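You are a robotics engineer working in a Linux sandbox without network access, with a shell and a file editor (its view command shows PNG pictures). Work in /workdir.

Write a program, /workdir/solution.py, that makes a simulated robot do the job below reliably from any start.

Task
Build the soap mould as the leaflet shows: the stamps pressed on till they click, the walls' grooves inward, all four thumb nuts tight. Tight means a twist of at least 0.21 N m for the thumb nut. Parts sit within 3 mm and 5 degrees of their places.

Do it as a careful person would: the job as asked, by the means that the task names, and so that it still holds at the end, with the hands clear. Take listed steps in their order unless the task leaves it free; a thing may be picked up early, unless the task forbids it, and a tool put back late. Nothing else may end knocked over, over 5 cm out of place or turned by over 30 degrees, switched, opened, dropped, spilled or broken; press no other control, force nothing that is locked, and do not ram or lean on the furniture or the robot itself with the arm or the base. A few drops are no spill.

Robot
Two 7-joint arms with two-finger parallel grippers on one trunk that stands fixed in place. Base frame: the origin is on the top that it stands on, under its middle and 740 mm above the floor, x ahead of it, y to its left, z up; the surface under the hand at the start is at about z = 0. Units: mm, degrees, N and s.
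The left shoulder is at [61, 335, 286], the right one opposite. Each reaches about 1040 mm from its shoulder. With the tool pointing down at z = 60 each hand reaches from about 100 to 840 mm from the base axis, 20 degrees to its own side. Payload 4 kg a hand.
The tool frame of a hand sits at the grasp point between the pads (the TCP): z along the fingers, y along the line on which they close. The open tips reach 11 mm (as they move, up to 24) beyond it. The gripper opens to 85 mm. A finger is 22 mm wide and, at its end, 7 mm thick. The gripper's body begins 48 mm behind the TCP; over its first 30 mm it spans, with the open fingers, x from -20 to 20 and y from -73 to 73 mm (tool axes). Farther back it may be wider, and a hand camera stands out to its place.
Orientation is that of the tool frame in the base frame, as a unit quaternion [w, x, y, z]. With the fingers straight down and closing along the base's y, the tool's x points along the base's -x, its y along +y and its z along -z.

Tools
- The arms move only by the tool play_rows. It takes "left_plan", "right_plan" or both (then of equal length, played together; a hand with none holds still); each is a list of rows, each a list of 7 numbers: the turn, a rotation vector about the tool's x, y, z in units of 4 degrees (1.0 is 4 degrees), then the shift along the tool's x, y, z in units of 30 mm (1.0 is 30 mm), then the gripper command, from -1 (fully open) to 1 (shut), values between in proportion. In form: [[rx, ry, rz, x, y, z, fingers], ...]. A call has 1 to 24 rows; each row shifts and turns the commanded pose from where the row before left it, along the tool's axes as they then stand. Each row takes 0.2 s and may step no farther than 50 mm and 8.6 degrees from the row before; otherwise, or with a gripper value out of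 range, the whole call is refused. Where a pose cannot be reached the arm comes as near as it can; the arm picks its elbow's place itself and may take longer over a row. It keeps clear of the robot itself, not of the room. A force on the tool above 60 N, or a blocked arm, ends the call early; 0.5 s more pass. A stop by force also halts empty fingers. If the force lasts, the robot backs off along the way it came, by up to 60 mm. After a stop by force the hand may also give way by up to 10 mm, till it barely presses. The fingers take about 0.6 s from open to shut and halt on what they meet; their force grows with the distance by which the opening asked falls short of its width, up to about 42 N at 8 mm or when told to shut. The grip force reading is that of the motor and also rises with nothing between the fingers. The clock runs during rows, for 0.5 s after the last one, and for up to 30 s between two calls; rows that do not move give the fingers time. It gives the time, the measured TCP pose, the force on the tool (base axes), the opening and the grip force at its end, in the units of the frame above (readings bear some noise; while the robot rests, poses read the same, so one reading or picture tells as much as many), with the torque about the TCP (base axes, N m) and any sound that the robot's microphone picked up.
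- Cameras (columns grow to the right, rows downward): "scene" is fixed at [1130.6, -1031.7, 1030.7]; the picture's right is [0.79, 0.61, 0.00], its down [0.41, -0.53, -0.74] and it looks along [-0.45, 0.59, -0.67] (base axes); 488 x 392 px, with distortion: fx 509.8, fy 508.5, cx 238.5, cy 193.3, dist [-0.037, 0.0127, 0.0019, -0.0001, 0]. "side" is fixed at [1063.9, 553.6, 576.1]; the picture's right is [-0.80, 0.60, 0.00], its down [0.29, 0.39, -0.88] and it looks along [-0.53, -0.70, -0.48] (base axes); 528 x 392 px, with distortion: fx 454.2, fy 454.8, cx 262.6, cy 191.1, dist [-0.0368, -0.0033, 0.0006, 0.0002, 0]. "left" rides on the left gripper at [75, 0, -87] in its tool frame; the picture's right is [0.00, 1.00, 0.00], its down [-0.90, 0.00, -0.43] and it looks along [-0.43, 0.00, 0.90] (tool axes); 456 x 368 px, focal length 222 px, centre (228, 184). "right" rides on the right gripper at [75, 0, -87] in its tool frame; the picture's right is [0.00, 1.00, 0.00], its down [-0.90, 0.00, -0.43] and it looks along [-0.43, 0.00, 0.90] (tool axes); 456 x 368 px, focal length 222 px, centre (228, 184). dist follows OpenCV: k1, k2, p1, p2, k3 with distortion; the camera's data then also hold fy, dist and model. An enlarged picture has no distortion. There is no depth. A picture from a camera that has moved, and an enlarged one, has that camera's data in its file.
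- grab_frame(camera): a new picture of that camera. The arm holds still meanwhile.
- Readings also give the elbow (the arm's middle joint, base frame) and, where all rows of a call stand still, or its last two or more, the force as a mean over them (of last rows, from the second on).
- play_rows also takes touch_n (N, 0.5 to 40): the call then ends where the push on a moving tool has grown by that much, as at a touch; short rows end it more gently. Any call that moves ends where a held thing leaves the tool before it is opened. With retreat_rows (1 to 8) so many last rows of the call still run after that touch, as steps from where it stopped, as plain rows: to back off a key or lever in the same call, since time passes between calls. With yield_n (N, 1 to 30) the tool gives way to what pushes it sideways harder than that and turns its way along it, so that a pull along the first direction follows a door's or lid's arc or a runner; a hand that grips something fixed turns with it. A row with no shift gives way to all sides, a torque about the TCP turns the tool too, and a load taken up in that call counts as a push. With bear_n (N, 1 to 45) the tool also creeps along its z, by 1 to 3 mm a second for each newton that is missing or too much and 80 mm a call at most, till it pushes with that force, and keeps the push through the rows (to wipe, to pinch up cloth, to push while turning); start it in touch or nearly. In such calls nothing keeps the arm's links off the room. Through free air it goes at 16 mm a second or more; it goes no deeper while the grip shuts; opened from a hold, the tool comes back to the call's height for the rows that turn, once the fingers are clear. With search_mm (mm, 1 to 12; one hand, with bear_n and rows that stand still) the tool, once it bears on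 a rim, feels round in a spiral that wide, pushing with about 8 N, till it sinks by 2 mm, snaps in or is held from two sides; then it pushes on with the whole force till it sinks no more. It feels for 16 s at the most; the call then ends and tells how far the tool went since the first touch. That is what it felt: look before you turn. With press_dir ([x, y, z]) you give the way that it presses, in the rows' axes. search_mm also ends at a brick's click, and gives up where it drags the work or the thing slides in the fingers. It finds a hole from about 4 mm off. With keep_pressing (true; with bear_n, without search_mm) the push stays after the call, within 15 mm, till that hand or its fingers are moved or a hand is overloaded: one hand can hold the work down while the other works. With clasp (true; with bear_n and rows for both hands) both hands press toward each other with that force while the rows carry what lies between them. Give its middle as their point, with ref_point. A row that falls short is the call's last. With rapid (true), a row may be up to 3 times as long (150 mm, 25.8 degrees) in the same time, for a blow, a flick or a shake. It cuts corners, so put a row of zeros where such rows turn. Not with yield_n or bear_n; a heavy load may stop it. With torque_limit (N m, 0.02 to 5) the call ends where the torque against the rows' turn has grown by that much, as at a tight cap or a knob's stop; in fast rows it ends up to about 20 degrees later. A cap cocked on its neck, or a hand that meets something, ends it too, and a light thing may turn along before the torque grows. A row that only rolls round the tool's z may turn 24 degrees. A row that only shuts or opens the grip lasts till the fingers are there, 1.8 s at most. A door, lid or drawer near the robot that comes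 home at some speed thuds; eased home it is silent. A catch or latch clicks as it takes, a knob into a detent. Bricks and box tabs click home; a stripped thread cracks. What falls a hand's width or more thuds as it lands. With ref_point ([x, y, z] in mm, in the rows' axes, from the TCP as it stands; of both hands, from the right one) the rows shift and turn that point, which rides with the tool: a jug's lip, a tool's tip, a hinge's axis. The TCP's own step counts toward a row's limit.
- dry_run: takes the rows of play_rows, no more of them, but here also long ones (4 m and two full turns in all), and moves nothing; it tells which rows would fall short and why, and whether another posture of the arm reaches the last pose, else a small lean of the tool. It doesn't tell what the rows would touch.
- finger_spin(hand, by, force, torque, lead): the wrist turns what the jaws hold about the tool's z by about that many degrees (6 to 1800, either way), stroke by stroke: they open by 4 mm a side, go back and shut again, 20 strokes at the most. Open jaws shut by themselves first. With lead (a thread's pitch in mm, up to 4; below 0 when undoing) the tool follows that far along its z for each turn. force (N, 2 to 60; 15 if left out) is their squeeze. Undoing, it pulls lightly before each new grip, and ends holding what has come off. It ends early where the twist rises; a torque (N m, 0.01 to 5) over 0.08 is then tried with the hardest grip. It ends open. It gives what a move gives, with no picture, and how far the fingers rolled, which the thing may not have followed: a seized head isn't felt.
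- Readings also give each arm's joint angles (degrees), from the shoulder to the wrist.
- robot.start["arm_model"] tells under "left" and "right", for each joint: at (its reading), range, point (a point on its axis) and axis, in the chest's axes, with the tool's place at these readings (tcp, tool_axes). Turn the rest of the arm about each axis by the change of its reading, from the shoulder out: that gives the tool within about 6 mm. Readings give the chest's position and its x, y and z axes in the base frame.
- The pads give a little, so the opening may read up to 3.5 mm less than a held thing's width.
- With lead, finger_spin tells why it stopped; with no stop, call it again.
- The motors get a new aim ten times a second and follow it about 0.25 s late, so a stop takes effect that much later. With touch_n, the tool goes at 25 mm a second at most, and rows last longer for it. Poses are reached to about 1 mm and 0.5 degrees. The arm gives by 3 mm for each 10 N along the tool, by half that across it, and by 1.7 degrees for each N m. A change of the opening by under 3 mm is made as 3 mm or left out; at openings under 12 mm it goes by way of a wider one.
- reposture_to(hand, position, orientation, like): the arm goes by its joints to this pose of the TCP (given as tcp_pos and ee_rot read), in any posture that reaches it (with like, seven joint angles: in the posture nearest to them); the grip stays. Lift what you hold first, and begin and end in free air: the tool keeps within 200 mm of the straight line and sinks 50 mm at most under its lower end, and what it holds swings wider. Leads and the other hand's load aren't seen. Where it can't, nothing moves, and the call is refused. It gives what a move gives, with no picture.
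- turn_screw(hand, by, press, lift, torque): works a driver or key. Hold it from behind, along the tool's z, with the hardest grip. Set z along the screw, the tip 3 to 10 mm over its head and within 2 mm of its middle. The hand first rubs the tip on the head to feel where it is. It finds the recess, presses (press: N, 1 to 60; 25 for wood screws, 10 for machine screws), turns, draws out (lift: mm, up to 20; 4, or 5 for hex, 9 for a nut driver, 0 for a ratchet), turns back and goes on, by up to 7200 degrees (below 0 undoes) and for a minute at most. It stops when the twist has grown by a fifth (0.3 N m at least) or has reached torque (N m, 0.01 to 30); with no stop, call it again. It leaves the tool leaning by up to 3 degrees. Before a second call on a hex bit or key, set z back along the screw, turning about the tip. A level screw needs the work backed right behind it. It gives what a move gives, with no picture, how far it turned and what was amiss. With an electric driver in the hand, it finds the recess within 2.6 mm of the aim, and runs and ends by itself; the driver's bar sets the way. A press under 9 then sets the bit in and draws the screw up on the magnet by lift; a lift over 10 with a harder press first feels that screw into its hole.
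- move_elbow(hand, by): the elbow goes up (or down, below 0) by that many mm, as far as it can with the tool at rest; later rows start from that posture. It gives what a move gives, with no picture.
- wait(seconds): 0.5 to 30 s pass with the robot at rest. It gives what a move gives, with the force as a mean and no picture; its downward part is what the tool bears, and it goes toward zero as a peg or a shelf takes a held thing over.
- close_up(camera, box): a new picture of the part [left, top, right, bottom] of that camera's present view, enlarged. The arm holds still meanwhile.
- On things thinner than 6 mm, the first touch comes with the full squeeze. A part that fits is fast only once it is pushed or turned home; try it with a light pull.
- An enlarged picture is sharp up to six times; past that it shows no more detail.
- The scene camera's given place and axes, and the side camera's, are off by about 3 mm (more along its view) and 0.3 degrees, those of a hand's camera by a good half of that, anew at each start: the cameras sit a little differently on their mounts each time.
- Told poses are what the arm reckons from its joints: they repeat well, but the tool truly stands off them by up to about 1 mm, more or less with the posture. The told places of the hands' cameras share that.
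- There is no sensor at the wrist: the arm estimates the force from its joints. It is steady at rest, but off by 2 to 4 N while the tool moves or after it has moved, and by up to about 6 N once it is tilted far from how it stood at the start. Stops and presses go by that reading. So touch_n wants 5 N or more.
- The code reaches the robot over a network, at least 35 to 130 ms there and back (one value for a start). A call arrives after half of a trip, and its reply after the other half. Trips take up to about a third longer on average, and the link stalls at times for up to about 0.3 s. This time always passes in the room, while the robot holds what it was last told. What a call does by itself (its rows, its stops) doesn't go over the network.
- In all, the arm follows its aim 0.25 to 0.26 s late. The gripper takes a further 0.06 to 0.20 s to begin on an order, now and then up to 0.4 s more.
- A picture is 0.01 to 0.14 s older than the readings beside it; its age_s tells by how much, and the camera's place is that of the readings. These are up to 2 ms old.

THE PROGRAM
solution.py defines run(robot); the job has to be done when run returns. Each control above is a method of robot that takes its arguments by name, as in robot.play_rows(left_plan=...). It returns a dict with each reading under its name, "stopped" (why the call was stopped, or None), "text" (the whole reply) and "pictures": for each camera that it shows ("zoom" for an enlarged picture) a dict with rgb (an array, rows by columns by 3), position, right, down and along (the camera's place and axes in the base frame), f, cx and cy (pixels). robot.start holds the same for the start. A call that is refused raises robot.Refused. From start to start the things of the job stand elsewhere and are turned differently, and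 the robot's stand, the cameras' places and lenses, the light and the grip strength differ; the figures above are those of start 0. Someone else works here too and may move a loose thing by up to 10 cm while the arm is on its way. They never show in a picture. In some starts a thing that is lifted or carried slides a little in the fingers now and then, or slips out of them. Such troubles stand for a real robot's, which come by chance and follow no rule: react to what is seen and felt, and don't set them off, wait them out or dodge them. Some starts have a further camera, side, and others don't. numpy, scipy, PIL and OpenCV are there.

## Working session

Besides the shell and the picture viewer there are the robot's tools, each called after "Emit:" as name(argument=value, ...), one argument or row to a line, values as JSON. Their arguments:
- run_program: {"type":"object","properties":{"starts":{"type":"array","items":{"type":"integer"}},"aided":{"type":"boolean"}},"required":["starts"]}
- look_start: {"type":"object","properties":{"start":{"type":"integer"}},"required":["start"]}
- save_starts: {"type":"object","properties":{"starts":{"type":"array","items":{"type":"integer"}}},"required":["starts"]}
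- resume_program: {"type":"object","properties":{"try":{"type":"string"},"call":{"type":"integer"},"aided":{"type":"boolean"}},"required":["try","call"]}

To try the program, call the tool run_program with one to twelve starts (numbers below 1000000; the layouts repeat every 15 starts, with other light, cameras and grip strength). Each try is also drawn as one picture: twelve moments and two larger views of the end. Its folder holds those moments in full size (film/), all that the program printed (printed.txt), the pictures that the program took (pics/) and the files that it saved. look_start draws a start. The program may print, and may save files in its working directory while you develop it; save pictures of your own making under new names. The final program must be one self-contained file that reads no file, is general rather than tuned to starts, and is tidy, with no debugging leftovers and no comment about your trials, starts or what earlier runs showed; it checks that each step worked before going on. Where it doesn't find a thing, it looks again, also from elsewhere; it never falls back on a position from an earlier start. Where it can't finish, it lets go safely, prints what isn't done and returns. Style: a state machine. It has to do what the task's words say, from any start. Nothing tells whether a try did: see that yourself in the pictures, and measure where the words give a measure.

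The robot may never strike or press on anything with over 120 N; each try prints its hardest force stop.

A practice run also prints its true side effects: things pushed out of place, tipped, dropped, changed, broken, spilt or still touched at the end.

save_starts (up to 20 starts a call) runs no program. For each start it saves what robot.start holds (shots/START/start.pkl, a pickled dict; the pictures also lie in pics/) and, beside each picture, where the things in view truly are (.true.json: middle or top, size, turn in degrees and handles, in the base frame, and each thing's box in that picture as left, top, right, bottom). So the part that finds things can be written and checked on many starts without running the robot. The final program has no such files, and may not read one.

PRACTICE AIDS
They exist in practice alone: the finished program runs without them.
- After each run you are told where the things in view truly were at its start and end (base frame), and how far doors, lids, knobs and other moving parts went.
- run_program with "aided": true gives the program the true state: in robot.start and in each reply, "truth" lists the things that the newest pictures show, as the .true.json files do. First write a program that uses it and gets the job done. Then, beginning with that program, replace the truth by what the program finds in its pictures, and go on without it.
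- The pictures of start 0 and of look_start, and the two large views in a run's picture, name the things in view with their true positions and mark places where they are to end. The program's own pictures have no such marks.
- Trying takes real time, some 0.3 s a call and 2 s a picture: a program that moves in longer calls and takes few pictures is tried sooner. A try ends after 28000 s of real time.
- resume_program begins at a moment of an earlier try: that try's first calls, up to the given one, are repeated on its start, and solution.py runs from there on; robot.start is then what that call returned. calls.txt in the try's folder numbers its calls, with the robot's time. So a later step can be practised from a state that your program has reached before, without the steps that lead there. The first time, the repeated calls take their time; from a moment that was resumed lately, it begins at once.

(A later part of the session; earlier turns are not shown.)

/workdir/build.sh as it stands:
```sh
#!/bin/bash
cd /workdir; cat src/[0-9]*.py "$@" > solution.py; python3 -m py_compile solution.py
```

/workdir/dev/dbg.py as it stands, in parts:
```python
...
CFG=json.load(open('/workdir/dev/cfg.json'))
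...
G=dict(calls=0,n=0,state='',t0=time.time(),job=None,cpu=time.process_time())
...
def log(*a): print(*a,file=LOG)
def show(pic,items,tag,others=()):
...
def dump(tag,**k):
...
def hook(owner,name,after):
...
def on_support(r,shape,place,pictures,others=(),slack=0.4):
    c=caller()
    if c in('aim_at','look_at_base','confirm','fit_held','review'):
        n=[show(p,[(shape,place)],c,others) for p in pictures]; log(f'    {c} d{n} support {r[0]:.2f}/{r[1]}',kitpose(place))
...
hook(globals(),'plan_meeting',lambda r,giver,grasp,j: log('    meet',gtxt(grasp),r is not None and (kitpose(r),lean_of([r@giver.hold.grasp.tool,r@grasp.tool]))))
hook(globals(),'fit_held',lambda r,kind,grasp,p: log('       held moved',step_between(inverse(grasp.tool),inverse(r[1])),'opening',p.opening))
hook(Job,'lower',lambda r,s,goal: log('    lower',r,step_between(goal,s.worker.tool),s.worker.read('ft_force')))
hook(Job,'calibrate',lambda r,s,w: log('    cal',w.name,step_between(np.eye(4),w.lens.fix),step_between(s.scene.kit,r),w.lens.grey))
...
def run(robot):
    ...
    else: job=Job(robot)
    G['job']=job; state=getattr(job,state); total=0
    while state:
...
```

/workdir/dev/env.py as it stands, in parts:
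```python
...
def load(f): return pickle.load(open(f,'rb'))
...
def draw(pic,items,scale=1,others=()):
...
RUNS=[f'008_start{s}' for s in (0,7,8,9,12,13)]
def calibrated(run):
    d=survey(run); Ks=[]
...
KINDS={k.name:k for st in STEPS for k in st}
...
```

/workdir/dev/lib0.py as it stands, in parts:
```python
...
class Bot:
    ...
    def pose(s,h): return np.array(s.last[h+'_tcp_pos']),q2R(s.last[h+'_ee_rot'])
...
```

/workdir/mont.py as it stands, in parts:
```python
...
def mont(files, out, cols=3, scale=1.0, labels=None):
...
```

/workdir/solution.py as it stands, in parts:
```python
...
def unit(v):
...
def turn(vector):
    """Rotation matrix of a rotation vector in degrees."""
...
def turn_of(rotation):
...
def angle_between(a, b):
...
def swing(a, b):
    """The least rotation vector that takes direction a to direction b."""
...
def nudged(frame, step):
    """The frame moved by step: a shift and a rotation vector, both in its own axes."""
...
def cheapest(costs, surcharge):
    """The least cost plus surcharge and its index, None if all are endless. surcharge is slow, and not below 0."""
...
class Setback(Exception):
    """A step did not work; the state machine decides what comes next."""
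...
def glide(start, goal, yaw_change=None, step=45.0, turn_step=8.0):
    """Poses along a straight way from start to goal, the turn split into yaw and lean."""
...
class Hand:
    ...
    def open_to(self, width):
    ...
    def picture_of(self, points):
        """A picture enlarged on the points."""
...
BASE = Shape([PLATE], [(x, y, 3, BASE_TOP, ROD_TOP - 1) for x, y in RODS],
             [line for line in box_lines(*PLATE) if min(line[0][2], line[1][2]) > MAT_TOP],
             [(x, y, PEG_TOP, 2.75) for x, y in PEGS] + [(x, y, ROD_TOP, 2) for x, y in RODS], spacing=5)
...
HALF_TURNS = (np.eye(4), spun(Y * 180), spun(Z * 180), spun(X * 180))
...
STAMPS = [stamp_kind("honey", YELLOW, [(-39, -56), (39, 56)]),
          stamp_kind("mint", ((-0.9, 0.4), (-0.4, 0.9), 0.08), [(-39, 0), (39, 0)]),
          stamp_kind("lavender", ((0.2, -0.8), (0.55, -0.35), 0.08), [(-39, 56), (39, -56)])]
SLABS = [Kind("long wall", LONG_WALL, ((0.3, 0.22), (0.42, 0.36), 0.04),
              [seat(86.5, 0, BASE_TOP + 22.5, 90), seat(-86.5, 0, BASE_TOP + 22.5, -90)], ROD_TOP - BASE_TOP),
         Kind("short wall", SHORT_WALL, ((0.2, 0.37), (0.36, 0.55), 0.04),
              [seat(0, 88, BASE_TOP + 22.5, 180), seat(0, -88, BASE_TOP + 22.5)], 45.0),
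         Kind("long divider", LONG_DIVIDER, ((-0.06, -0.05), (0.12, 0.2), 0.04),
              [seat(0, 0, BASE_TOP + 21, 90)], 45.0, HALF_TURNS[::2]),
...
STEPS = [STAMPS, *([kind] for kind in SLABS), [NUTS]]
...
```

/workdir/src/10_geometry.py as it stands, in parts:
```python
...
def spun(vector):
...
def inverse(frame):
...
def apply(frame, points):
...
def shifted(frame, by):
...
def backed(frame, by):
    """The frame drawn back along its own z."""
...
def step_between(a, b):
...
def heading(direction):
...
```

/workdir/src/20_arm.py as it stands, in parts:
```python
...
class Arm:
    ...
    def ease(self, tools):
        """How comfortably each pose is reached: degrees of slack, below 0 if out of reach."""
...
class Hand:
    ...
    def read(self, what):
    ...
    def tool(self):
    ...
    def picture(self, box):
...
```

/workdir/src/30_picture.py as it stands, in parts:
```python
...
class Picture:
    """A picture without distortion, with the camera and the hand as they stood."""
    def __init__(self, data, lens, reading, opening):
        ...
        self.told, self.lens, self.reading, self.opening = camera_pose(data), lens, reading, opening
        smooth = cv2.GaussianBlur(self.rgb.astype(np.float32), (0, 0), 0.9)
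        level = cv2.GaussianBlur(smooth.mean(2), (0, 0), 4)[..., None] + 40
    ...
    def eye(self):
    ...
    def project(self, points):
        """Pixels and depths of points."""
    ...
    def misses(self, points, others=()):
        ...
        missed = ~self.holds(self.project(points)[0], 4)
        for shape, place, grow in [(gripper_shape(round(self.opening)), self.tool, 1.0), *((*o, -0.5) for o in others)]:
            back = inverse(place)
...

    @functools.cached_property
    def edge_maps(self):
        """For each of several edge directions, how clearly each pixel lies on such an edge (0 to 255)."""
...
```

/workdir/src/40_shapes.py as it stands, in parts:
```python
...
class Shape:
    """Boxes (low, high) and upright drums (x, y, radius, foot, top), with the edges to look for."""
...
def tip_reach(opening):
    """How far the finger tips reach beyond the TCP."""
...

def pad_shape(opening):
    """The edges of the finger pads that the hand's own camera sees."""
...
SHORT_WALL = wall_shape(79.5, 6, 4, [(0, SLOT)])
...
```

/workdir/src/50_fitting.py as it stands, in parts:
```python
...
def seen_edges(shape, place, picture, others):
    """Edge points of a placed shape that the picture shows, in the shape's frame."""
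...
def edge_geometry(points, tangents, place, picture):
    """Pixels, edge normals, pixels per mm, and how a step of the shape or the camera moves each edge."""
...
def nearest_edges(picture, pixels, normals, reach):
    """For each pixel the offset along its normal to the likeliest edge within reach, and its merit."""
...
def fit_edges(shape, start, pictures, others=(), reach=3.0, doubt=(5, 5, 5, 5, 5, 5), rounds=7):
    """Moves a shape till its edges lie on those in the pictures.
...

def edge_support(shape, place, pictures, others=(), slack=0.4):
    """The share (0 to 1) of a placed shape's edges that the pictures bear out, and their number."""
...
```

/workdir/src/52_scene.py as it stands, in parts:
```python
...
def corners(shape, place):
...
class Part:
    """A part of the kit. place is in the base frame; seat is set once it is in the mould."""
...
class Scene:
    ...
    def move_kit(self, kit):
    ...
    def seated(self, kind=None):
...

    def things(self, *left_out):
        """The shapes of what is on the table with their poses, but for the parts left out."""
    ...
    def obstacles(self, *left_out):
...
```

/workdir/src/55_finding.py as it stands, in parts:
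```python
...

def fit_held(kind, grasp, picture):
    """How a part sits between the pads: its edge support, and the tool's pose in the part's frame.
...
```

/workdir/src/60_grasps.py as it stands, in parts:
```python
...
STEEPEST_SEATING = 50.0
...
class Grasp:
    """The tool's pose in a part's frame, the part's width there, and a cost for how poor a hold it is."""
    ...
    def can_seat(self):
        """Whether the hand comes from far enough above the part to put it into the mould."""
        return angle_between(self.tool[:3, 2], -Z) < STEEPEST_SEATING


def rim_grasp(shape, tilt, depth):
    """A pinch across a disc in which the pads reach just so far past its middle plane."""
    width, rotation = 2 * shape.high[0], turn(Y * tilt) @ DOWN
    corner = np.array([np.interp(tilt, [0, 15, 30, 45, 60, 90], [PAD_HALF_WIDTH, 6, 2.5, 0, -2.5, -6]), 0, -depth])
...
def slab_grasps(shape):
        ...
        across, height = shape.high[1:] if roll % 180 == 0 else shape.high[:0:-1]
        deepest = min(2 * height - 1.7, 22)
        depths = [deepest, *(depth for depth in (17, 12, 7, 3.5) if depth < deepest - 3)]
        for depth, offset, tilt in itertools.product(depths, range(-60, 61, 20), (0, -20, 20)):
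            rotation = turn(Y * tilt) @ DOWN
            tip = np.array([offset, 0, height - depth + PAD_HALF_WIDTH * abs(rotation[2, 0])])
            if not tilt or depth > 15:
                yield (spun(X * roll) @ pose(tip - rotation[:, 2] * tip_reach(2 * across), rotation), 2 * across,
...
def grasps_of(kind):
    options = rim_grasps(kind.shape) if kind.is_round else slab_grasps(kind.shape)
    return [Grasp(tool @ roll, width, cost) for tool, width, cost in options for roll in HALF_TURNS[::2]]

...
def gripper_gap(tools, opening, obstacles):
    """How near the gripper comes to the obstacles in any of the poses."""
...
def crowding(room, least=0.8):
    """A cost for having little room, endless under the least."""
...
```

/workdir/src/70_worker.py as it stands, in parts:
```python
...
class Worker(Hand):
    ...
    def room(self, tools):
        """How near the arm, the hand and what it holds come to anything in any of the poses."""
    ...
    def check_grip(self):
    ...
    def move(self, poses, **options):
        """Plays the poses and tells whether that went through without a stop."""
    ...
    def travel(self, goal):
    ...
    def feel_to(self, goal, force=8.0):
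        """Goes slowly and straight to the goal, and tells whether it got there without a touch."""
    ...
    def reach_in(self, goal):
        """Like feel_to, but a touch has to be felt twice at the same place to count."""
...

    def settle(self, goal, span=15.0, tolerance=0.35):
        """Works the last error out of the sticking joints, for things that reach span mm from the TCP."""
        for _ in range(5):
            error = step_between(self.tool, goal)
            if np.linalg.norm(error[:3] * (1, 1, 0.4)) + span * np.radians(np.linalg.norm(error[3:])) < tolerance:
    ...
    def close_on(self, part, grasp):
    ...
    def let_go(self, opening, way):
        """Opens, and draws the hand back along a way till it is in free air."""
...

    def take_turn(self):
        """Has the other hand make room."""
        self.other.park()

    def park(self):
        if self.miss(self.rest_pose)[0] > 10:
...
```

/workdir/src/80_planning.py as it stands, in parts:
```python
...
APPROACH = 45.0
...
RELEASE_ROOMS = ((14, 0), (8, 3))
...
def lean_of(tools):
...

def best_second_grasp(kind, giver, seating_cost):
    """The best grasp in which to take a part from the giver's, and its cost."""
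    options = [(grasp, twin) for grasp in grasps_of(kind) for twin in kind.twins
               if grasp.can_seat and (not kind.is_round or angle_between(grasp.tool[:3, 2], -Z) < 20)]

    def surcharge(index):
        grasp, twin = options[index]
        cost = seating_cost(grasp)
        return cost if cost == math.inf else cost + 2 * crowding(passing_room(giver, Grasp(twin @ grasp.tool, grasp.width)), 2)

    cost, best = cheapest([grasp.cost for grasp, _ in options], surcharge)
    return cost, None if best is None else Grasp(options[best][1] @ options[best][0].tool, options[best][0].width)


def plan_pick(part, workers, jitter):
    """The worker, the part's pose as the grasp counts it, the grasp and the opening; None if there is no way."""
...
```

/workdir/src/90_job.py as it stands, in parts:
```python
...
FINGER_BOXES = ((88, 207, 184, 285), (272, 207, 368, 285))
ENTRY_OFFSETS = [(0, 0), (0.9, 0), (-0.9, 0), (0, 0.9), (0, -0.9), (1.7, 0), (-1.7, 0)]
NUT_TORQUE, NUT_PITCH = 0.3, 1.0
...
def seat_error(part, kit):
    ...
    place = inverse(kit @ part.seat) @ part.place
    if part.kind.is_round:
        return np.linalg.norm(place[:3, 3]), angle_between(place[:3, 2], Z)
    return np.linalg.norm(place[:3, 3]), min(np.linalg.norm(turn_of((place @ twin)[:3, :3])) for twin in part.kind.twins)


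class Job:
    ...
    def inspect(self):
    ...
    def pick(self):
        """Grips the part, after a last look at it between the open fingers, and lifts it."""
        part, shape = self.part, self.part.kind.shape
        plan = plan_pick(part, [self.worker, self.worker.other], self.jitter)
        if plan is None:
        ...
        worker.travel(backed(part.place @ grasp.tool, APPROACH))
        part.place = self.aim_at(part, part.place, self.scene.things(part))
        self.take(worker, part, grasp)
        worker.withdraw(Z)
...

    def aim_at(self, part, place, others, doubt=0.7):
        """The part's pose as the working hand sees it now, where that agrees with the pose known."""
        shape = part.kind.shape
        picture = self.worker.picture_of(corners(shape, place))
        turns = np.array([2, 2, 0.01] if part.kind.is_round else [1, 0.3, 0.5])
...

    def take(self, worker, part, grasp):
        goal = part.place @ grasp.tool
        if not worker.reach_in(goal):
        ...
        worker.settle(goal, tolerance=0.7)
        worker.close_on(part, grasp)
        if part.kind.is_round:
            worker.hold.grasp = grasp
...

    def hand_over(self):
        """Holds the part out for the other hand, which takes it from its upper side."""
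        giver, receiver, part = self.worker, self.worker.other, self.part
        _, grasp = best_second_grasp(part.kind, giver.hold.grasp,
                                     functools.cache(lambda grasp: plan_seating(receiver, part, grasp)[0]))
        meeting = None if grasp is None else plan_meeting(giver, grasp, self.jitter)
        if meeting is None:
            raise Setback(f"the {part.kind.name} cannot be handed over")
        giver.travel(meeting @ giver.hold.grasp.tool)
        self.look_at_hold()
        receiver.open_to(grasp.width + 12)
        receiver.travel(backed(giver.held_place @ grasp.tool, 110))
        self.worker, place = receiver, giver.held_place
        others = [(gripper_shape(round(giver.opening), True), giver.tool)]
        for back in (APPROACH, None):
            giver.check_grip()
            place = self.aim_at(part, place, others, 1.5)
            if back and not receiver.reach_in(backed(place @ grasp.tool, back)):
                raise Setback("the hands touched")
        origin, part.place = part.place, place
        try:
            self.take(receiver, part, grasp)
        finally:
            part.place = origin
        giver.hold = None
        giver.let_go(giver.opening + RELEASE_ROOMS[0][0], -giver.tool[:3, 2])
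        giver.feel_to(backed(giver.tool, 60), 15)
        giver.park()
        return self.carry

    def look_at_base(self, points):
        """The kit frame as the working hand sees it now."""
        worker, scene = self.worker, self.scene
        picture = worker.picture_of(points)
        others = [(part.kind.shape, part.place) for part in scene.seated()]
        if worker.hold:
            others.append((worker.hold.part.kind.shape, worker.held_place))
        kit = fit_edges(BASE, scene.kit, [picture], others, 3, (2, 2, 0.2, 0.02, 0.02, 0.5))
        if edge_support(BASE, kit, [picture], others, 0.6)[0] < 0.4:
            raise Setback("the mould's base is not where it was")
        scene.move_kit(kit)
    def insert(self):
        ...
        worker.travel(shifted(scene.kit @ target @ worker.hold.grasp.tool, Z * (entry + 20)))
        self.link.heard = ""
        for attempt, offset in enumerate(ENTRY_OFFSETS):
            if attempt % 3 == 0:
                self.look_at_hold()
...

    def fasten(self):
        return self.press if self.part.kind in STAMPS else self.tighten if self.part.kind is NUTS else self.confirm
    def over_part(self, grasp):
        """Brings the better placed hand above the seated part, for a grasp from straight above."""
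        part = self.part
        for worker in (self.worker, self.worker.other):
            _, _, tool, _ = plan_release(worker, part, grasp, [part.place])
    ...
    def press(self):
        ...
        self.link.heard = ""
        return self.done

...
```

```bash
cd /workdir && python3 - <<'E'
p='src/60_grasps.py'; s=open(p).read()
s=s.replace("for depth in (17, 12, 7, 3.5) if depth","for depth in (17, 12, 7, 4, 3) if depth")
s=s.replace("range(-60, 61, 20), (0, -20, 20)):","range(-60, 61, 20), (0, -15, 15, -30, 30)):")
s=s.replace("if not tilt or depth > 15:","if depth > abs(tilt) / 4:")
open(p,'w').write(s)
E
cat > /tmp/t2.py <<'E'
exec(open('/workdir/dev/env.py').read())
class Rb: start=load('/workdir/shots/9/start.pkl')
job=Job(Rb); K,M,f=load('/workdir/dev/found_008_start9.pkl'); sc=job.scene; sc.kit=K; sc.mat=M
sc.parts=[Part(KINDS[n],T) for n,T in f]
part=[p for p in sc.parts if p.kind.name=='short wall' and p.place[2,3]<20][0]
for w in job.workers:
  for g in grasps_of(part.kind):
    T=part.place@g.tool
    if lean_of(T)<55 and w.arm.ease(T)>2 and T[0,0]>0:
        way=[backed(T,b) for b in (0,12,28,45)]
        gs=[round(float(gripper_gap(way,g.width+r,sc.obstacles(part))),1) for r in (0,3.5,7)]
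        if gs[0]>0: print(w.name,g.tool[:3,3].round(1),round(float(lean_of(T))),round(g.cost),round(float(w.arm.ease(T))),round(float(w.arm.ease(way[-1]))),gs)
t=time.time(); r=plan_pick(part,job.workers,lambda n:np.zeros(n)); print(r and (r[0].name,r[2].tool[:3,3],r[3]),time.time()-t)
E
timeout 300 python3 -u /tmp/t2.py
```

```text
None 0.09962129592895508
```

```bash
cd /workdir && cat >> /tmp/t2.py <<'E'
w=job.workers[1]
for g in grasps_of(part.kind):
    T=part.place@g.tool
    if lean_of(T)<20 and w.arm.ease(T)>2 and T[0,0]>0 and g.cost>38:
        print(g.tool[:3,3].round(1),round(float(lean_of(T))),round(g.cost),[round(float(gripper_gap([T],g.width,[o])),1) for o in sc.obstacles(part)])
print([(p.kind.name,apply(inverse(K),p.place[:3,3]).round(),round(heading((inverse(K)@p.place)[:3,0]))) for p in sc.parts if not p.kind.is_round])
E
timeout 300 python3 -u /tmp/t2.py | sed 's/30.0, //g' | cut -c1-700
```

```text
None 0.07874083518981934
[-65.6 -22.6   0. ] 15 43 [4.8, -0.6, 26.0, -1.8, 26.0, 26.0, 26.0, 26.0, 26.0, 26.0, 26.0, 26.0, 26.0, 26.0, 26.0, 26.0, 26.0, 26.0, 26.0, 26.0, 26.0, 26.0]
[-60.  -23.5   0. ] 1 42 [7.8, 1.9, 26.0, -1.7, 26.0, 26.0, 26.0, 26.0, 26.0, 26.0, 26.0, 26.0, 26.0, 26.0, 26.0, 26.0, 26.0, 26.0, 26.0, 26.0, 26.0, 26.0]
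[-65.6 -25.6   0. ] 15 54 [7.8, 2.4, 26.0, -1.8, 26.0, 26.0, 26.0, 26.0, 26.0, 26.0, 26.0, 26.0, 26.0, 26.0, 26.0, 26.0, 26.0, 26.0, 26.0, 26.0, 26.0, 26.0]
[-45.6 -25.6   0. ] 15 48 [7.8, 2.4, 26.0, -1.6, 26.0, 26.0, 26.0, 26.0, 26.0, 26.0, 26.0, 26.0, 26.0, 26.0, 26.0, 26.0, 26.0, 26.0, 26.0, 26.0, 26.0, 26.0]
[-25.6 -25.6   0. ] 15 42 [7.8, 2.4, 26.0, -1.7, 26.0, 26.0, 26.0, 26.0, 26.0, 26.0, 26.0, 26.0, 26.0, 26.0, 26.0, 26.0, 26.0, 26.0, 26.0, 26.0, 26.0, 26.0]
[ 14.4 -25.6   0. ] 15 42 [7.8, 2.5, 26.0, -1.5, 26.0, 26.0, 26.0, 26.0, 26.0, 26.0, 26.0, 26.0, 26.0, 26.0, 26.0, 26.0, 26.0, 26.0, 26.0, 26.0, 26.0, 26.0]
[-60.  -24.5   0. ] 1 46 [8.8, 2.9, 26.0, -1.6, 26.0, 26.0, 26.0, 26.0, 26.0, 26.0, 26.0, 26.0, 26.0, 26.0, 26.0, 26.0, 26.0, 26.0, 26.0, 26.0, 26.0, 26.0]
[('long wall', array([  17., -358.,   37.]), 180), ('clamp bar', array([  2., 300.,  30.]), 180), ('cross divider', array([  2., 210.,  36.]), 0), ('clamp bar', array([  2., 364.,  30.]), 180), ('long divider', array([  2., 170.,  35.]), 0), ('short wall', array([   2., -232.,   37.]), 180), ('cross divider', array([  2., 250.,  36.]), 0), ('short wall', array([ 107., -423.,    6.]), 0)]
```

```bash
cd /workdir && head -13 /tmp/t2.py | sed "s/for n,T in f\]/for n,T in f if n!='long wall']/" > /tmp/t3.py; timeout 300 python3 -u /tmp/t3.py | tail -12
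```

```text
right [-60.  -23.5   0. ] 1 42 6 3 [1.9, 2.0, 0.3]
right [-65.6 -25.6   0. ] 15 54 41 42 [2.4, 2.0, 0.3]
right [-45.6 -25.6   0. ] 15 48 33 34 [2.4, 2.1, 0.4]
right [-25.6 -25.6   0. ] 15 42 25 27 [2.4, 2.2, 0.4]
right [ -5.6 -25.6   0. ] 15 36 17 19 [2.4, 2.2, 0.5]
right [ 14.4 -25.6   0. ] 15 42 9 11 [2.5, 2.3, 0.6]
right [-60.  -24.5   0. ] 1 46 6 3 [2.9, 2.0, 0.3]
('right', array([-25.56, -25.61,   0.  ]), np.float64(48.5)) 1.181962013244629
```

```bash
cd /workdir && python3 - <<'E'
import re
def edit(p,*pairs):
    s=open(p).read()
    for a,b in pairs:
        assert a in s,(p,a)
        s=s.replace(a,b)
    open(p,'w').write(s)
def between(p,a,b):
    s=open(p).read(); i=s.index(a); return s[i:s.index(b,i)] if b else s[i:]
edit('src/40_shapes.py',(between('src/40_shapes.py','@functools.cache\ndef gripper_shape','def pad_shape'),'''def finger_boxes(opening):
    half, tip = opening / 2, tip_reach(opening)
    for x, inner, outer, back, front in ((11, half, half + 7, tip - 37.5, tip),
                                         (8, half + 6, half + 13.5, tip - 42, tip - 6.5),
                                         (8, half + 6, half + 20, tip - 42, tip - 22),
                                         (15, half - 1, half + 35, tip - 60, tip - 39),
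                                         (19, min(half, 8), 64 + opening / 8, -97, tip - 58)):
        yield (-x, inner, back), (x, outer, front)
        yield (-x, -outer, back), (x, -inner, front)


@functools.cache
def jaws_shape(opening):
    """What of the hand stands in its own camera's view."""
    return Shape([((-20, -45, -100), (20, 45, -52)), *finger_boxes(opening)])


@functools.cache
def gripper_shape(opening):
    """The whole hand with its camera, up to the wrist."""
    boxes = [((-20, -45, -100), (20, 45, -48)), ((35, -14, -125), (99, 14, -82)),
             ((35, -47, -177), (82, 47, -130)), ((-56, -25, -123), (-31, 25, -82))]
    return Shape([*boxes, *finger_boxes(opening)], [(0, 0, 38, -160, -98), (0, 0, 46, -330, -160)])


'''))
for p in ('src/60_grasps.py','src/70_worker.py','src/80_planning.py','src/90_job.py'):
    s=open(p).read(); s=re.sub(r'(gripper_shape\((?:[^()]|\([^()]*\))*), True\)',r'\1)',s); open(p,'w').write(s)
edit('src/30_picture.py',('(gripper_shape(round(self.opening)), self.tool, 1.0)','(jaws_shape(round(self.opening)), self.tool, self.jaw_margin)'),
('''        smooth = cv2.GaussianBlur(self.rgb''','''        self.jaw_margin = 1.0
        smooth = cv2.GaussianBlur(self.rgb'''),
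('''        for shape, place, grow in [(jaws_shape(round(self.opening)), self.tool, self.jaw_margin), *((*o, -0.5) for o in others)]:''',
'''        jaws = jaws_shape(round(self.opening)), self.tool, self.jaw_margin
        for shape, place, grow in [jaws, *((*other, -0.5) for other in others)]:'''))
edit('src/50_fitting.py',(between('src/50_fitting.py','def edge_support','def calibrate'),'''def edge_marks(shape, place, picture, others=(), slack=0.4):
    """How well (0 to 1) the picture bears out each edge point of a placed shape, and the edges' normals."""
    points, tangents = seen_edges(shape, place, picture, others)
    if not len(points):
        return np.zeros(0), np.zeros((0, 2))
    pixels, normals, scale, _ = edge_geometry(points, tangents, place, picture)
    limit = np.maximum(slack * scale, 1.0)
    offsets, merit = nearest_edges(picture, pixels, normals, limit)
    return np.minimum(1.8 * merit, 1) * np.exp(-0.5 * (offsets / limit) ** 2), normals


def edge_support(shape, place, pictures, others=(), slack=0.4):
    """The share (0 to 1) of a placed shape's edges that the pictures bear out, and their number."""
    marks = np.concatenate([np.zeros(0)] + [edge_marks(shape, place, picture, others, slack)[0] for picture in pictures])
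    return marks.sum() / (len(marks) + 5), len(marks)


'''))
edit('src/55_finding.py',(between('src/55_finding.py','def fit_held',None),'''def even_weights(ways):
    """Weights under which the few edges that run across a picture count as much as those that run down it."""
    across = np.abs(ways[:, 0]) > np.abs(ways[:, 1])
    return (across / (across.sum() + 2) + ~across / ((~across).sum() + 2)) / 2


def slipped_places(kind, expected, picture):
    """The likeliest few poses of a held part, had it slid along the pads or turned between them."""
    shifts = np.stack(np.meshgrid(np.arange(-9, 9.1, 0.6), 0, np.arange(-9, 12.1, 0.6)), -1).reshape(-1, 3)
    shifts = shifts @ picture.tool[:3, :3].T
    pivot = picture.tool @ pose(Z * (tip_reach(picture.opening) - 8))
    coarse, guesses = picture.coarse(pivot[:3, 3], 1.5), []
    for pitch in np.arange(-36, 37, 1.5):
        place = pivot @ spun(Y * pitch) @ inverse(pivot) @ expected
        points, tangents = seen_edges(kind.shape, place, picture, ())
        ways = np.subtract(*coarse.project(apply(place, [points + 0.1 * tangents, points]))[0])
        scores = coarse.marks(coarse.project(apply(place, points) + shifts[:, None])[0], ways) @ even_weights(ways)
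        guesses.append((scores.max(), shifted(place, shifts[scores.argmax()])))
    return [place for _, place in sorted(guesses, key=lambda guess: -guess[0])[:5]]


def fit_held(kind, grasp, picture):
    """How a part sits between the pads: its edge support, and the tool's pose in the part's frame.

    The pads leave it free only to slide along them and to turn about the line on which they close.
    """
    picture.jaw_margin = -2.5
    expected, closing = picture.tool @ inverse(grasp.tool), np.abs(grasp.tool[:3, 1]).round()
    fits = []
    for guess in [expected, *slipped_places(kind, expected, picture)]:
        place = fit_edges(kind.shape, guess, [picture], (), 1.5, np.r_[2 - 2 * closing, 3 * closing] + 0.01)
        marks, normals = edge_marks(kind.shape, place, picture, (), 0.5)
        fits.append((marks @ even_weights(normals) - 0.05 * (guess is not expected), inverse(place) @ picture.tool))
    return max(fits, key=lambda fit: fit[0])
'''))
E
cat > /tmp/t4.py <<'E'
exec(open('/workdir/dev/env.py').read())
import io
class Un(pickle.Unpickler):
    def persistent_load(s,p): return KINDS[p[1]] if p[0]=='k' else KINDS[p[1]].seats[p[2]] if p[0]=='s' else globals()[p[1]]
S=load('/workdir/runs/018_start4/states.pkl'); d=Un(io.BytesIO(S[376,'insert'])).load()
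lens,hold,_=d['hands'][1]
data={"position": [529.8, 51.6, 218.8], "right": [0.2118, -0.9772, -0.0144], "down": [-0.8942, -0.1997, 0.4007], "along": [-0.3944, -0.0719, -0.9162], "f": 272.3, "cx": 230.7, "cy": 162.4}
data['rgb']=cv2.medianBlur(cv2.imread('/workdir/runs/018_start4/d074_fit_held.jpg')[...,::-1].copy(),3)
p=Picture(data,lens,np.eye(4),11.9); g=hold.grasp; print(g.tool)
T=pose([0,0,24.5],np.round(g.tool[:3,:3])); g=Grasp(T,12)
t=time.time(); s,tool=fit_held(hold.part.kind,g,p); print(s,step_between(inverse(T),inverse(tool)),time.time()-t)
mont([draw(p,[(SHORT_WALL,p.tool@inverse(tool))],2)],'/workdir/v/a.png',1)
E
timeout 100 python3 -u /tmp/t4.py
```

```text
[[-1.    0.01 -0.    0.3 ]
 [ 0.01  1.   -0.01 -0.77]
 [ 0.   -0.01 -1.   24.28]
 [ 0.    0.    0.    1.  ]]
0.700477639643966 [  2.11  -0.    -1.86   0.   -19.44   0.  ] 0.595512866973877
```

View /workdir/v/a.png

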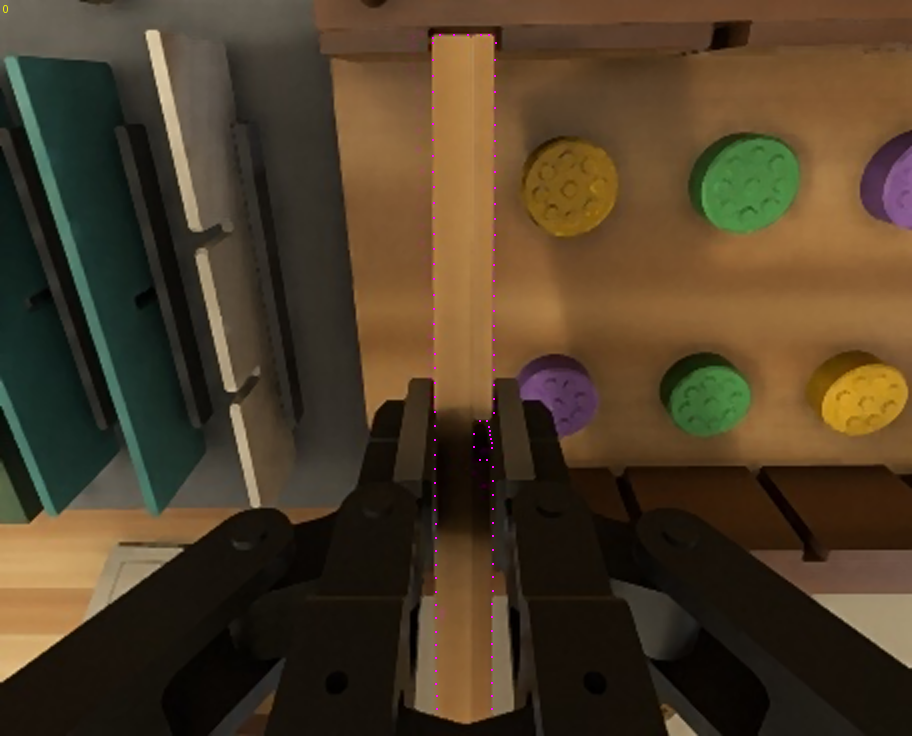

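```bash
cd /workdir && cat > dev/ed.py <<'E'
def edit(p,*pairs):
    p='/workdir/'+p; s=open(p).read()
    for a,b in pairs:
        assert a in s,(p,a)
        s=s.replace(a,b)
    open(p,'w').write(s)
def swap(p,a,b,new):
    """replace the text from a up to (not including) b"""
    p='/workdir/'+p; s=open(p).read(); i=s.index(a); j=s.index(b,i) if b else len(s)
    open(p,'w').write(s[:i]+new+s[j:])
E
python3 - <<'E'
from dev.ed import *
edit('src/60_grasps.py',("deepest = min(2 * height - 1.7, 22)","deepest = min(2 * height - 1.7, 19)"),("for depth in (17, 12, 7, 4, 3) if","for depth in (13, 7, 4, 3) if"),
('''    return [Grasp(tool @ roll, width, cost) for tool, width, cost in options for roll in HALF_TURNS[::2]]''',
'''    ends_in_view = pose(X * (0 if kind.is_round else -4))
    return [Grasp(tool @ roll @ ends_in_view, width, cost) for tool, width, cost in options for roll in HALF_TURNS[::2]]'''),
('''        return angle_between(self.tool[:3, 2], -Z) < STEEPEST_SEATING
''','''        return angle_between(self.tool[:3, 2], -Z) < STEEPEST_SEATING

    def taken_at(self, tool):
        """This grasp as it comes out if the fingers shut a little off it: the pads centre and square the part."""
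        return Grasp(nudged(self.tool, step_between(self.tool, tool) * (1, 0, 1, 0, 1, 0)), self.width)
'''))
edit('src/52_scene.py',('''    def things(self''','''    def fitted(self, kind, seat):
        """A seat in the base frame, moved along with the seated parts that take this one's ends and middle."""
        spots = apply(seat, np.outer((-1, 0, 1), X * kind.shape.high[0]))
        moves, weights = np.zeros((3, 3)), np.array([1.0, 0.0, 1.0])
        for (index, spot), part in itertools.product(enumerate(spots), self.seated()):
            local = apply(inverse(part.seat), spot)
            if (np.abs(local) < part.kind.shape.high).all():
                moves[index] = (apply(inverse(self.kit) @ part.place, local) - spot) * (1, 1, 0)
                weights[index] = 1 + index % 2
        rotation = turn(swing(spots[2] - spots[0], (spots + moves)[2] - (spots + moves)[0]))
        return self.kit @ pose(seat[:3, 3] + weights @ moves / weights.sum(), rotation @ seat[:3, :3])

    def things(self'''))
edit('src/70_worker.py',('''    def take_turn(self):
        """Has the other hand make room."""
        self.other.park()

''',''),("        for _ in range(5):\n            error","        for _ in range(3):\n            error"),("tolerance=0.35","tolerance=0.45"))
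swap('src/80_planning.py','def best_second_grasp','def plan_pick','''def best_second_grasp(kind, giver, seating_cost):
    """The best way to take a part from the giver's grasp: its cost, the grasp, and the twin that it counts from."""
    options = [(grasp, twin) for grasp in grasps_of(kind) for twin in kind.twins
               if grasp.can_seat and (not kind.is_round or angle_between(grasp.tool[:3, 2], -Z) < 20)]

    def surcharge(index):
        grasp, twin = options[index]
        cost = 2 * crowding(passing_room(giver, Grasp(twin @ grasp.tool, grasp.width)), 2)
        return cost if cost == math.inf else cost + seating_cost(grasp)

    cost, best = cheapest([grasp.cost for grasp, _ in options], surcharge)
    return (cost, None, None) if best is None else (cost, *options[best])


''')
J='src/90_job.py'
edit(J,("ENTRY_OFFSETS = [(0, 0), (0.9, 0), (-0.9, 0), (0, 0.9), (0, -0.9), (1.7, 0), (-1.7, 0)]","ENTRY_SWAYS, ENTRY_DEPTH = (0.0, 0.9, 1.4, 1.9), 6.0"),
('''        if part.kind.is_round:
            worker.hold.grasp = grasp
        else:
            worker.hold.grasp = Grasp(inverse(part.place) @ worker.tool, grasp.width)
''',''),("        worker.close_on(part, grasp)\n","        worker.close_on(part, grasp.taken_at(inverse(place) @ worker.tool))\n"),
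("    def take(self, worker, part, grasp):\n        goal = part.place @ grasp.tool","    def take(self, place, grasp):\n        worker, part, goal = self.worker, self.part, place @ grasp.tool"),
("self.take(worker, part, grasp)","self.take(part.place, grasp)"),
('''    if part.kind.is_round:
        return np.linalg.norm(place[:3, 3]), angle_between(place[:3, 2], Z)
    return np.linalg.norm(place[:3, 3]), min(np.linalg.norm(turn_of((place @ twin)[:3, :3])) for twin in part.kind.twins)
''','''    turned = swing(Z, place[:3, 2]) if part.kind.is_round else turn_of(place[:3, :3])
    return np.linalg.norm(place[:3, 3]), np.linalg.norm(turned)
'''))
swap(J,'    def hand_over','    def fasten','''    def hand_over(self):
        """Holds the part out for the other hand, which takes it from its upper side."""
        giver, receiver, part = self.worker, self.worker.other, self.part
        _, grasp, twin = best_second_grasp(part.kind, giver.hold.grasp,
                                           functools.cache(lambda grasp: plan_seating(receiver, part, grasp)[0]))
        meeting = grasp and plan_meeting(giver, Grasp(twin @ grasp.tool, grasp.width), self.jitter)
        if meeting is None:
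            raise Setback(f"the {part.kind.name} cannot be handed over")
        giver.travel(meeting @ giver.hold.grasp.tool)
        self.look_at_hold()
        place, others = giver.held_place @ twin, [(gripper_shape(round(giver.opening)), giver.tool)]
        self.worker = receiver
        receiver.open_to(grasp.width + 12)
        receiver.travel(backed(place @ grasp.tool, 110))
        place = self.aim_at(place, others, 1.5)
        if not receiver.reach_in(backed(place @ grasp.tool, APPROACH)):
            raise Setback("the hands touched")
        giver.check_grip()
        self.take(self.aim_at(place, others, 1.5), grasp)
        giver.hold = None
        giver.let_go(giver.opening + RELEASE_ROOMS[0][0], -giver.tool[:3, 2])
        giver.feel_to(backed(giver.tool, 40), 15)
        giver.park()
        return self.carry

    def look_at_mould(self):
        """Measures the base, and the play of the walls and dividers on it, as the working hand sees them now."""
        worker, scene = self.worker, self.scene
        pictures = [worker.picture_of(corners(BASE, scene.kit))]
        held = [(self.part.kind.shape, worker.held_place)]
        others = held + [(part.kind.shape, part.place) for part in scene.seated()]
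        kit = fit_edges(BASE, scene.kit, pictures, others, 3, (2, 2, 0.2, 0.02, 0.02, 0.5))
        if edge_support(BASE, kit, pictures, others, 0.6)[0] < 0.4:
            raise Setback("the mould's base is not where it was")
        scene.move_kit(kit)
        for part in scene.seated():
            if part.kind in SLABS[:3]:
                part.place = fit_edges(part.kind.shape, kit @ part.seat, pictures, held + scene.things(part, self.part),
                                       1.5, (0.6, 0.6, 0.05, 0.05, 0.02, 0.3))

    def insert(self):
        """Brings the part over its seat and lowers it, checking that it goes in."""
        worker, part, scene, kind = self.worker, self.part, self.scene, self.part.kind
        _, seat, tool, opening = plan_seating(worker, part, worker.hold.grasp)
        target = inverse(scene.kit) @ tool @ inverse(worker.hold.grasp.tool)
        worker.travel(backed(shifted(tool, (scene.kit[:3, 3] - tool[:3, 3]) * (0.4, 0.4, 0) + Z * 60), 110))
        self.look_at_hold()
        self.look_at_mould()
        place, entry = scene.fitted(kind, target), kind.entry - kind.halt
        worker.travel(shifted(place, Z * (entry + 10)) @ worker.hold.grasp.tool)
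        for sway in ENTRY_SWAYS:
            if self.enter(shifted(place, Z * entry), min(entry, ENTRY_DEPTH), sway) and self.lower(place):
                break
            worker.feel_to(shifted(worker.tool, Z * (entry + 8 - self.heights_over(place).min())), 25)
        else:
            raise Setback(f"the {kind.name} does not go in")
        worker.let_go(opening, unit(Z - worker.tool[:3, 2]) if kind.is_round else Z)
        part.seat, part.place = seat, scene.kit @ shifted(seat, Z * kind.halt)
        return self.fasten

    def heights_over(self, place):
        """How far each corner of the held part is above its own in that place."""
        shape = self.part.kind.shape
        return (corners(shape, self.worker.held_place) - corners(shape, place))[:, 2]

    def enter(self, mouth, depth, sway):
        """Lowers the held part by depth into the mouth, circling by sway, and tells whether all of it went in."""
        worker, span = self.worker, self.part.kind.shape.high[0]
        self.look_at_hold()
        above = shifted(mouth, Z * 2.5) @ worker.hold.grasp.tool
        worker.move(glide(worker.tool, above, turn_step=3))
        worker.settle(above, span)
        way = []
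        for share in np.linspace(0, 1, 25 if sway else 5)[1:]:
            angle, radius = 8 * math.pi * share, sway * min(1, 8 * (1 - share))
            step = [radius * math.cos(angle), radius * math.sin(angle), 1 - share * (depth + 1),
                    0, 0, 0.4 * radius * math.sin(0.6 * angle)]
            way.append(nudged(mouth, np.array(step)) @ worker.hold.grasp.tool)
        worker.move(way, touch_n=14 if sway else 8)
        self.look_at_hold()
        return self.heights_over(mouth).max() < -0.5 * depth

    def lower(self, place):
        """Lowers the held part till it rests, and tells whether that is in the place."""
        worker, height = self.worker, math.inf
        for force in (7, 9, 12):
            worker.feel_to(shifted(place, -Z * 2) @ worker.hold.grasp.tool, force)
            before, height = height, self.heights_over(place).mean()
            if height < 1.2 or before - height < 2:
                break
            worker.move([shifted(worker.tool, Z * 2)])
        self.look_at_hold()
        return self.heights_over(place).max() < 2

''')
edit(J,("    def aim_at(self, part, place, others, doubt=0.7):","    def aim_at(self, place, others, doubt=0.7):"),
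("        shape = part.kind.shape\n        picture = self.worker.picture_of","        part, shape = self.part, self.part.kind.shape\n        picture = self.worker.picture_of"),
("self.aim_at(part, ","self.aim_at("),("        part, shape = self.part, self.part.kind.shape\n        plan =","        part = self.part\n        plan ="))
edit('dev/dbg.py',("'look_at_base'","'look_at_mould'"),("'fit_held','review'","'review'"),
('''hook(globals(),'fit_held',lambda r,kind,grasp,p: log('       held moved',step_between(inverse(grasp.tool),inverse(r[1])),'opening',p.opening))''',
'''def on_held(r,kind,grasp,p):
    m=step_between(r[1],grasp.tool)[[0,2,4]]; n=show(p,[(kind.shape,p.tool@inverse(r[1]))],'held')
    log(f'      held d{n} {r[0]:.2f}',m,'SLIP' if np.abs(m).max()>1.5 else '')
    if CFG.get('dump'): dump('held',kind=kind,tool=grasp.tool,width=grasp.width,picture=p,result=r)
hook(globals(),'fit_held',on_held)
hook(Job,'enter',lambda r,s,m,d,sw: log('    enter',r,sw,s.heights_over(m)[[0,-1]],step_between(m,s.worker.held_place),s.worker.read('ft_force')))
hook(Scene,'fitted',lambda r,s,k,seat: k.is_round or log('    fitted',step_between(s.kit@seat,r)[[0,1,5]],[step_between(s.kit@p.seat,p.place)[[0,1,5]].round(1).tolist() for p in s.seated() if p.kind in SLABS[:3]]))'''),
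("log('    lower',r,step_between(goal,s.worker.tool),","log('    lower',r,step_between(goal,s.worker.held_place),"),
("    G['job']=job; state=","""    if CFG.get('skip_stamps'):
        STEPS.append(STEPS.pop(0)); _ch=Job.choose
        def choose(s): return s.review if len(s.open_steps())==1 else _ch(s)
        Job.choose=choose
    if CFG.get('only_stamps'):
        _ch=Job.choose
        def choose(s): return s.finish if s.open_steps()[0] is not STAMPS else _ch(s)
        Job.choose=choose
    if CFG.get('inspect_all'):
        def choose(s):
            pickle.dump(robot.start.get('truth'),open('truth.pkl','wb'))
            for s.part in sorted(s.scene.parts,key=lambda p:(p.place[1,3])):
                try: s.inspect()
                except Setback as e: log('  SETBACK',e)
        Job.choose=choose
    G['job']=job; state="""))
E
echo '{"max_setbacks":1,"inspect_all":1,"dump":1}' > dev/cfg.json; ./build.sh dev/dbg.py; python3 -m pyflakes solution.py 2>&1 | head
```

```text
python3.13: No module named pyflakes
```

```bash
cd /workdir && python3 - <<'E'
from dev.ed import *
edit('src/90_job.py',("        for sway in ENTRY_SWAYS:\n",'        self.link.heard = ""\n        for sway in ENTRY_SWAYS:\n'),
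('''        self.link.heard = ""\n        return self.done''','''        return self.done'''))
E
./build.sh dev/dbg.py
```

```text
(no output)
```

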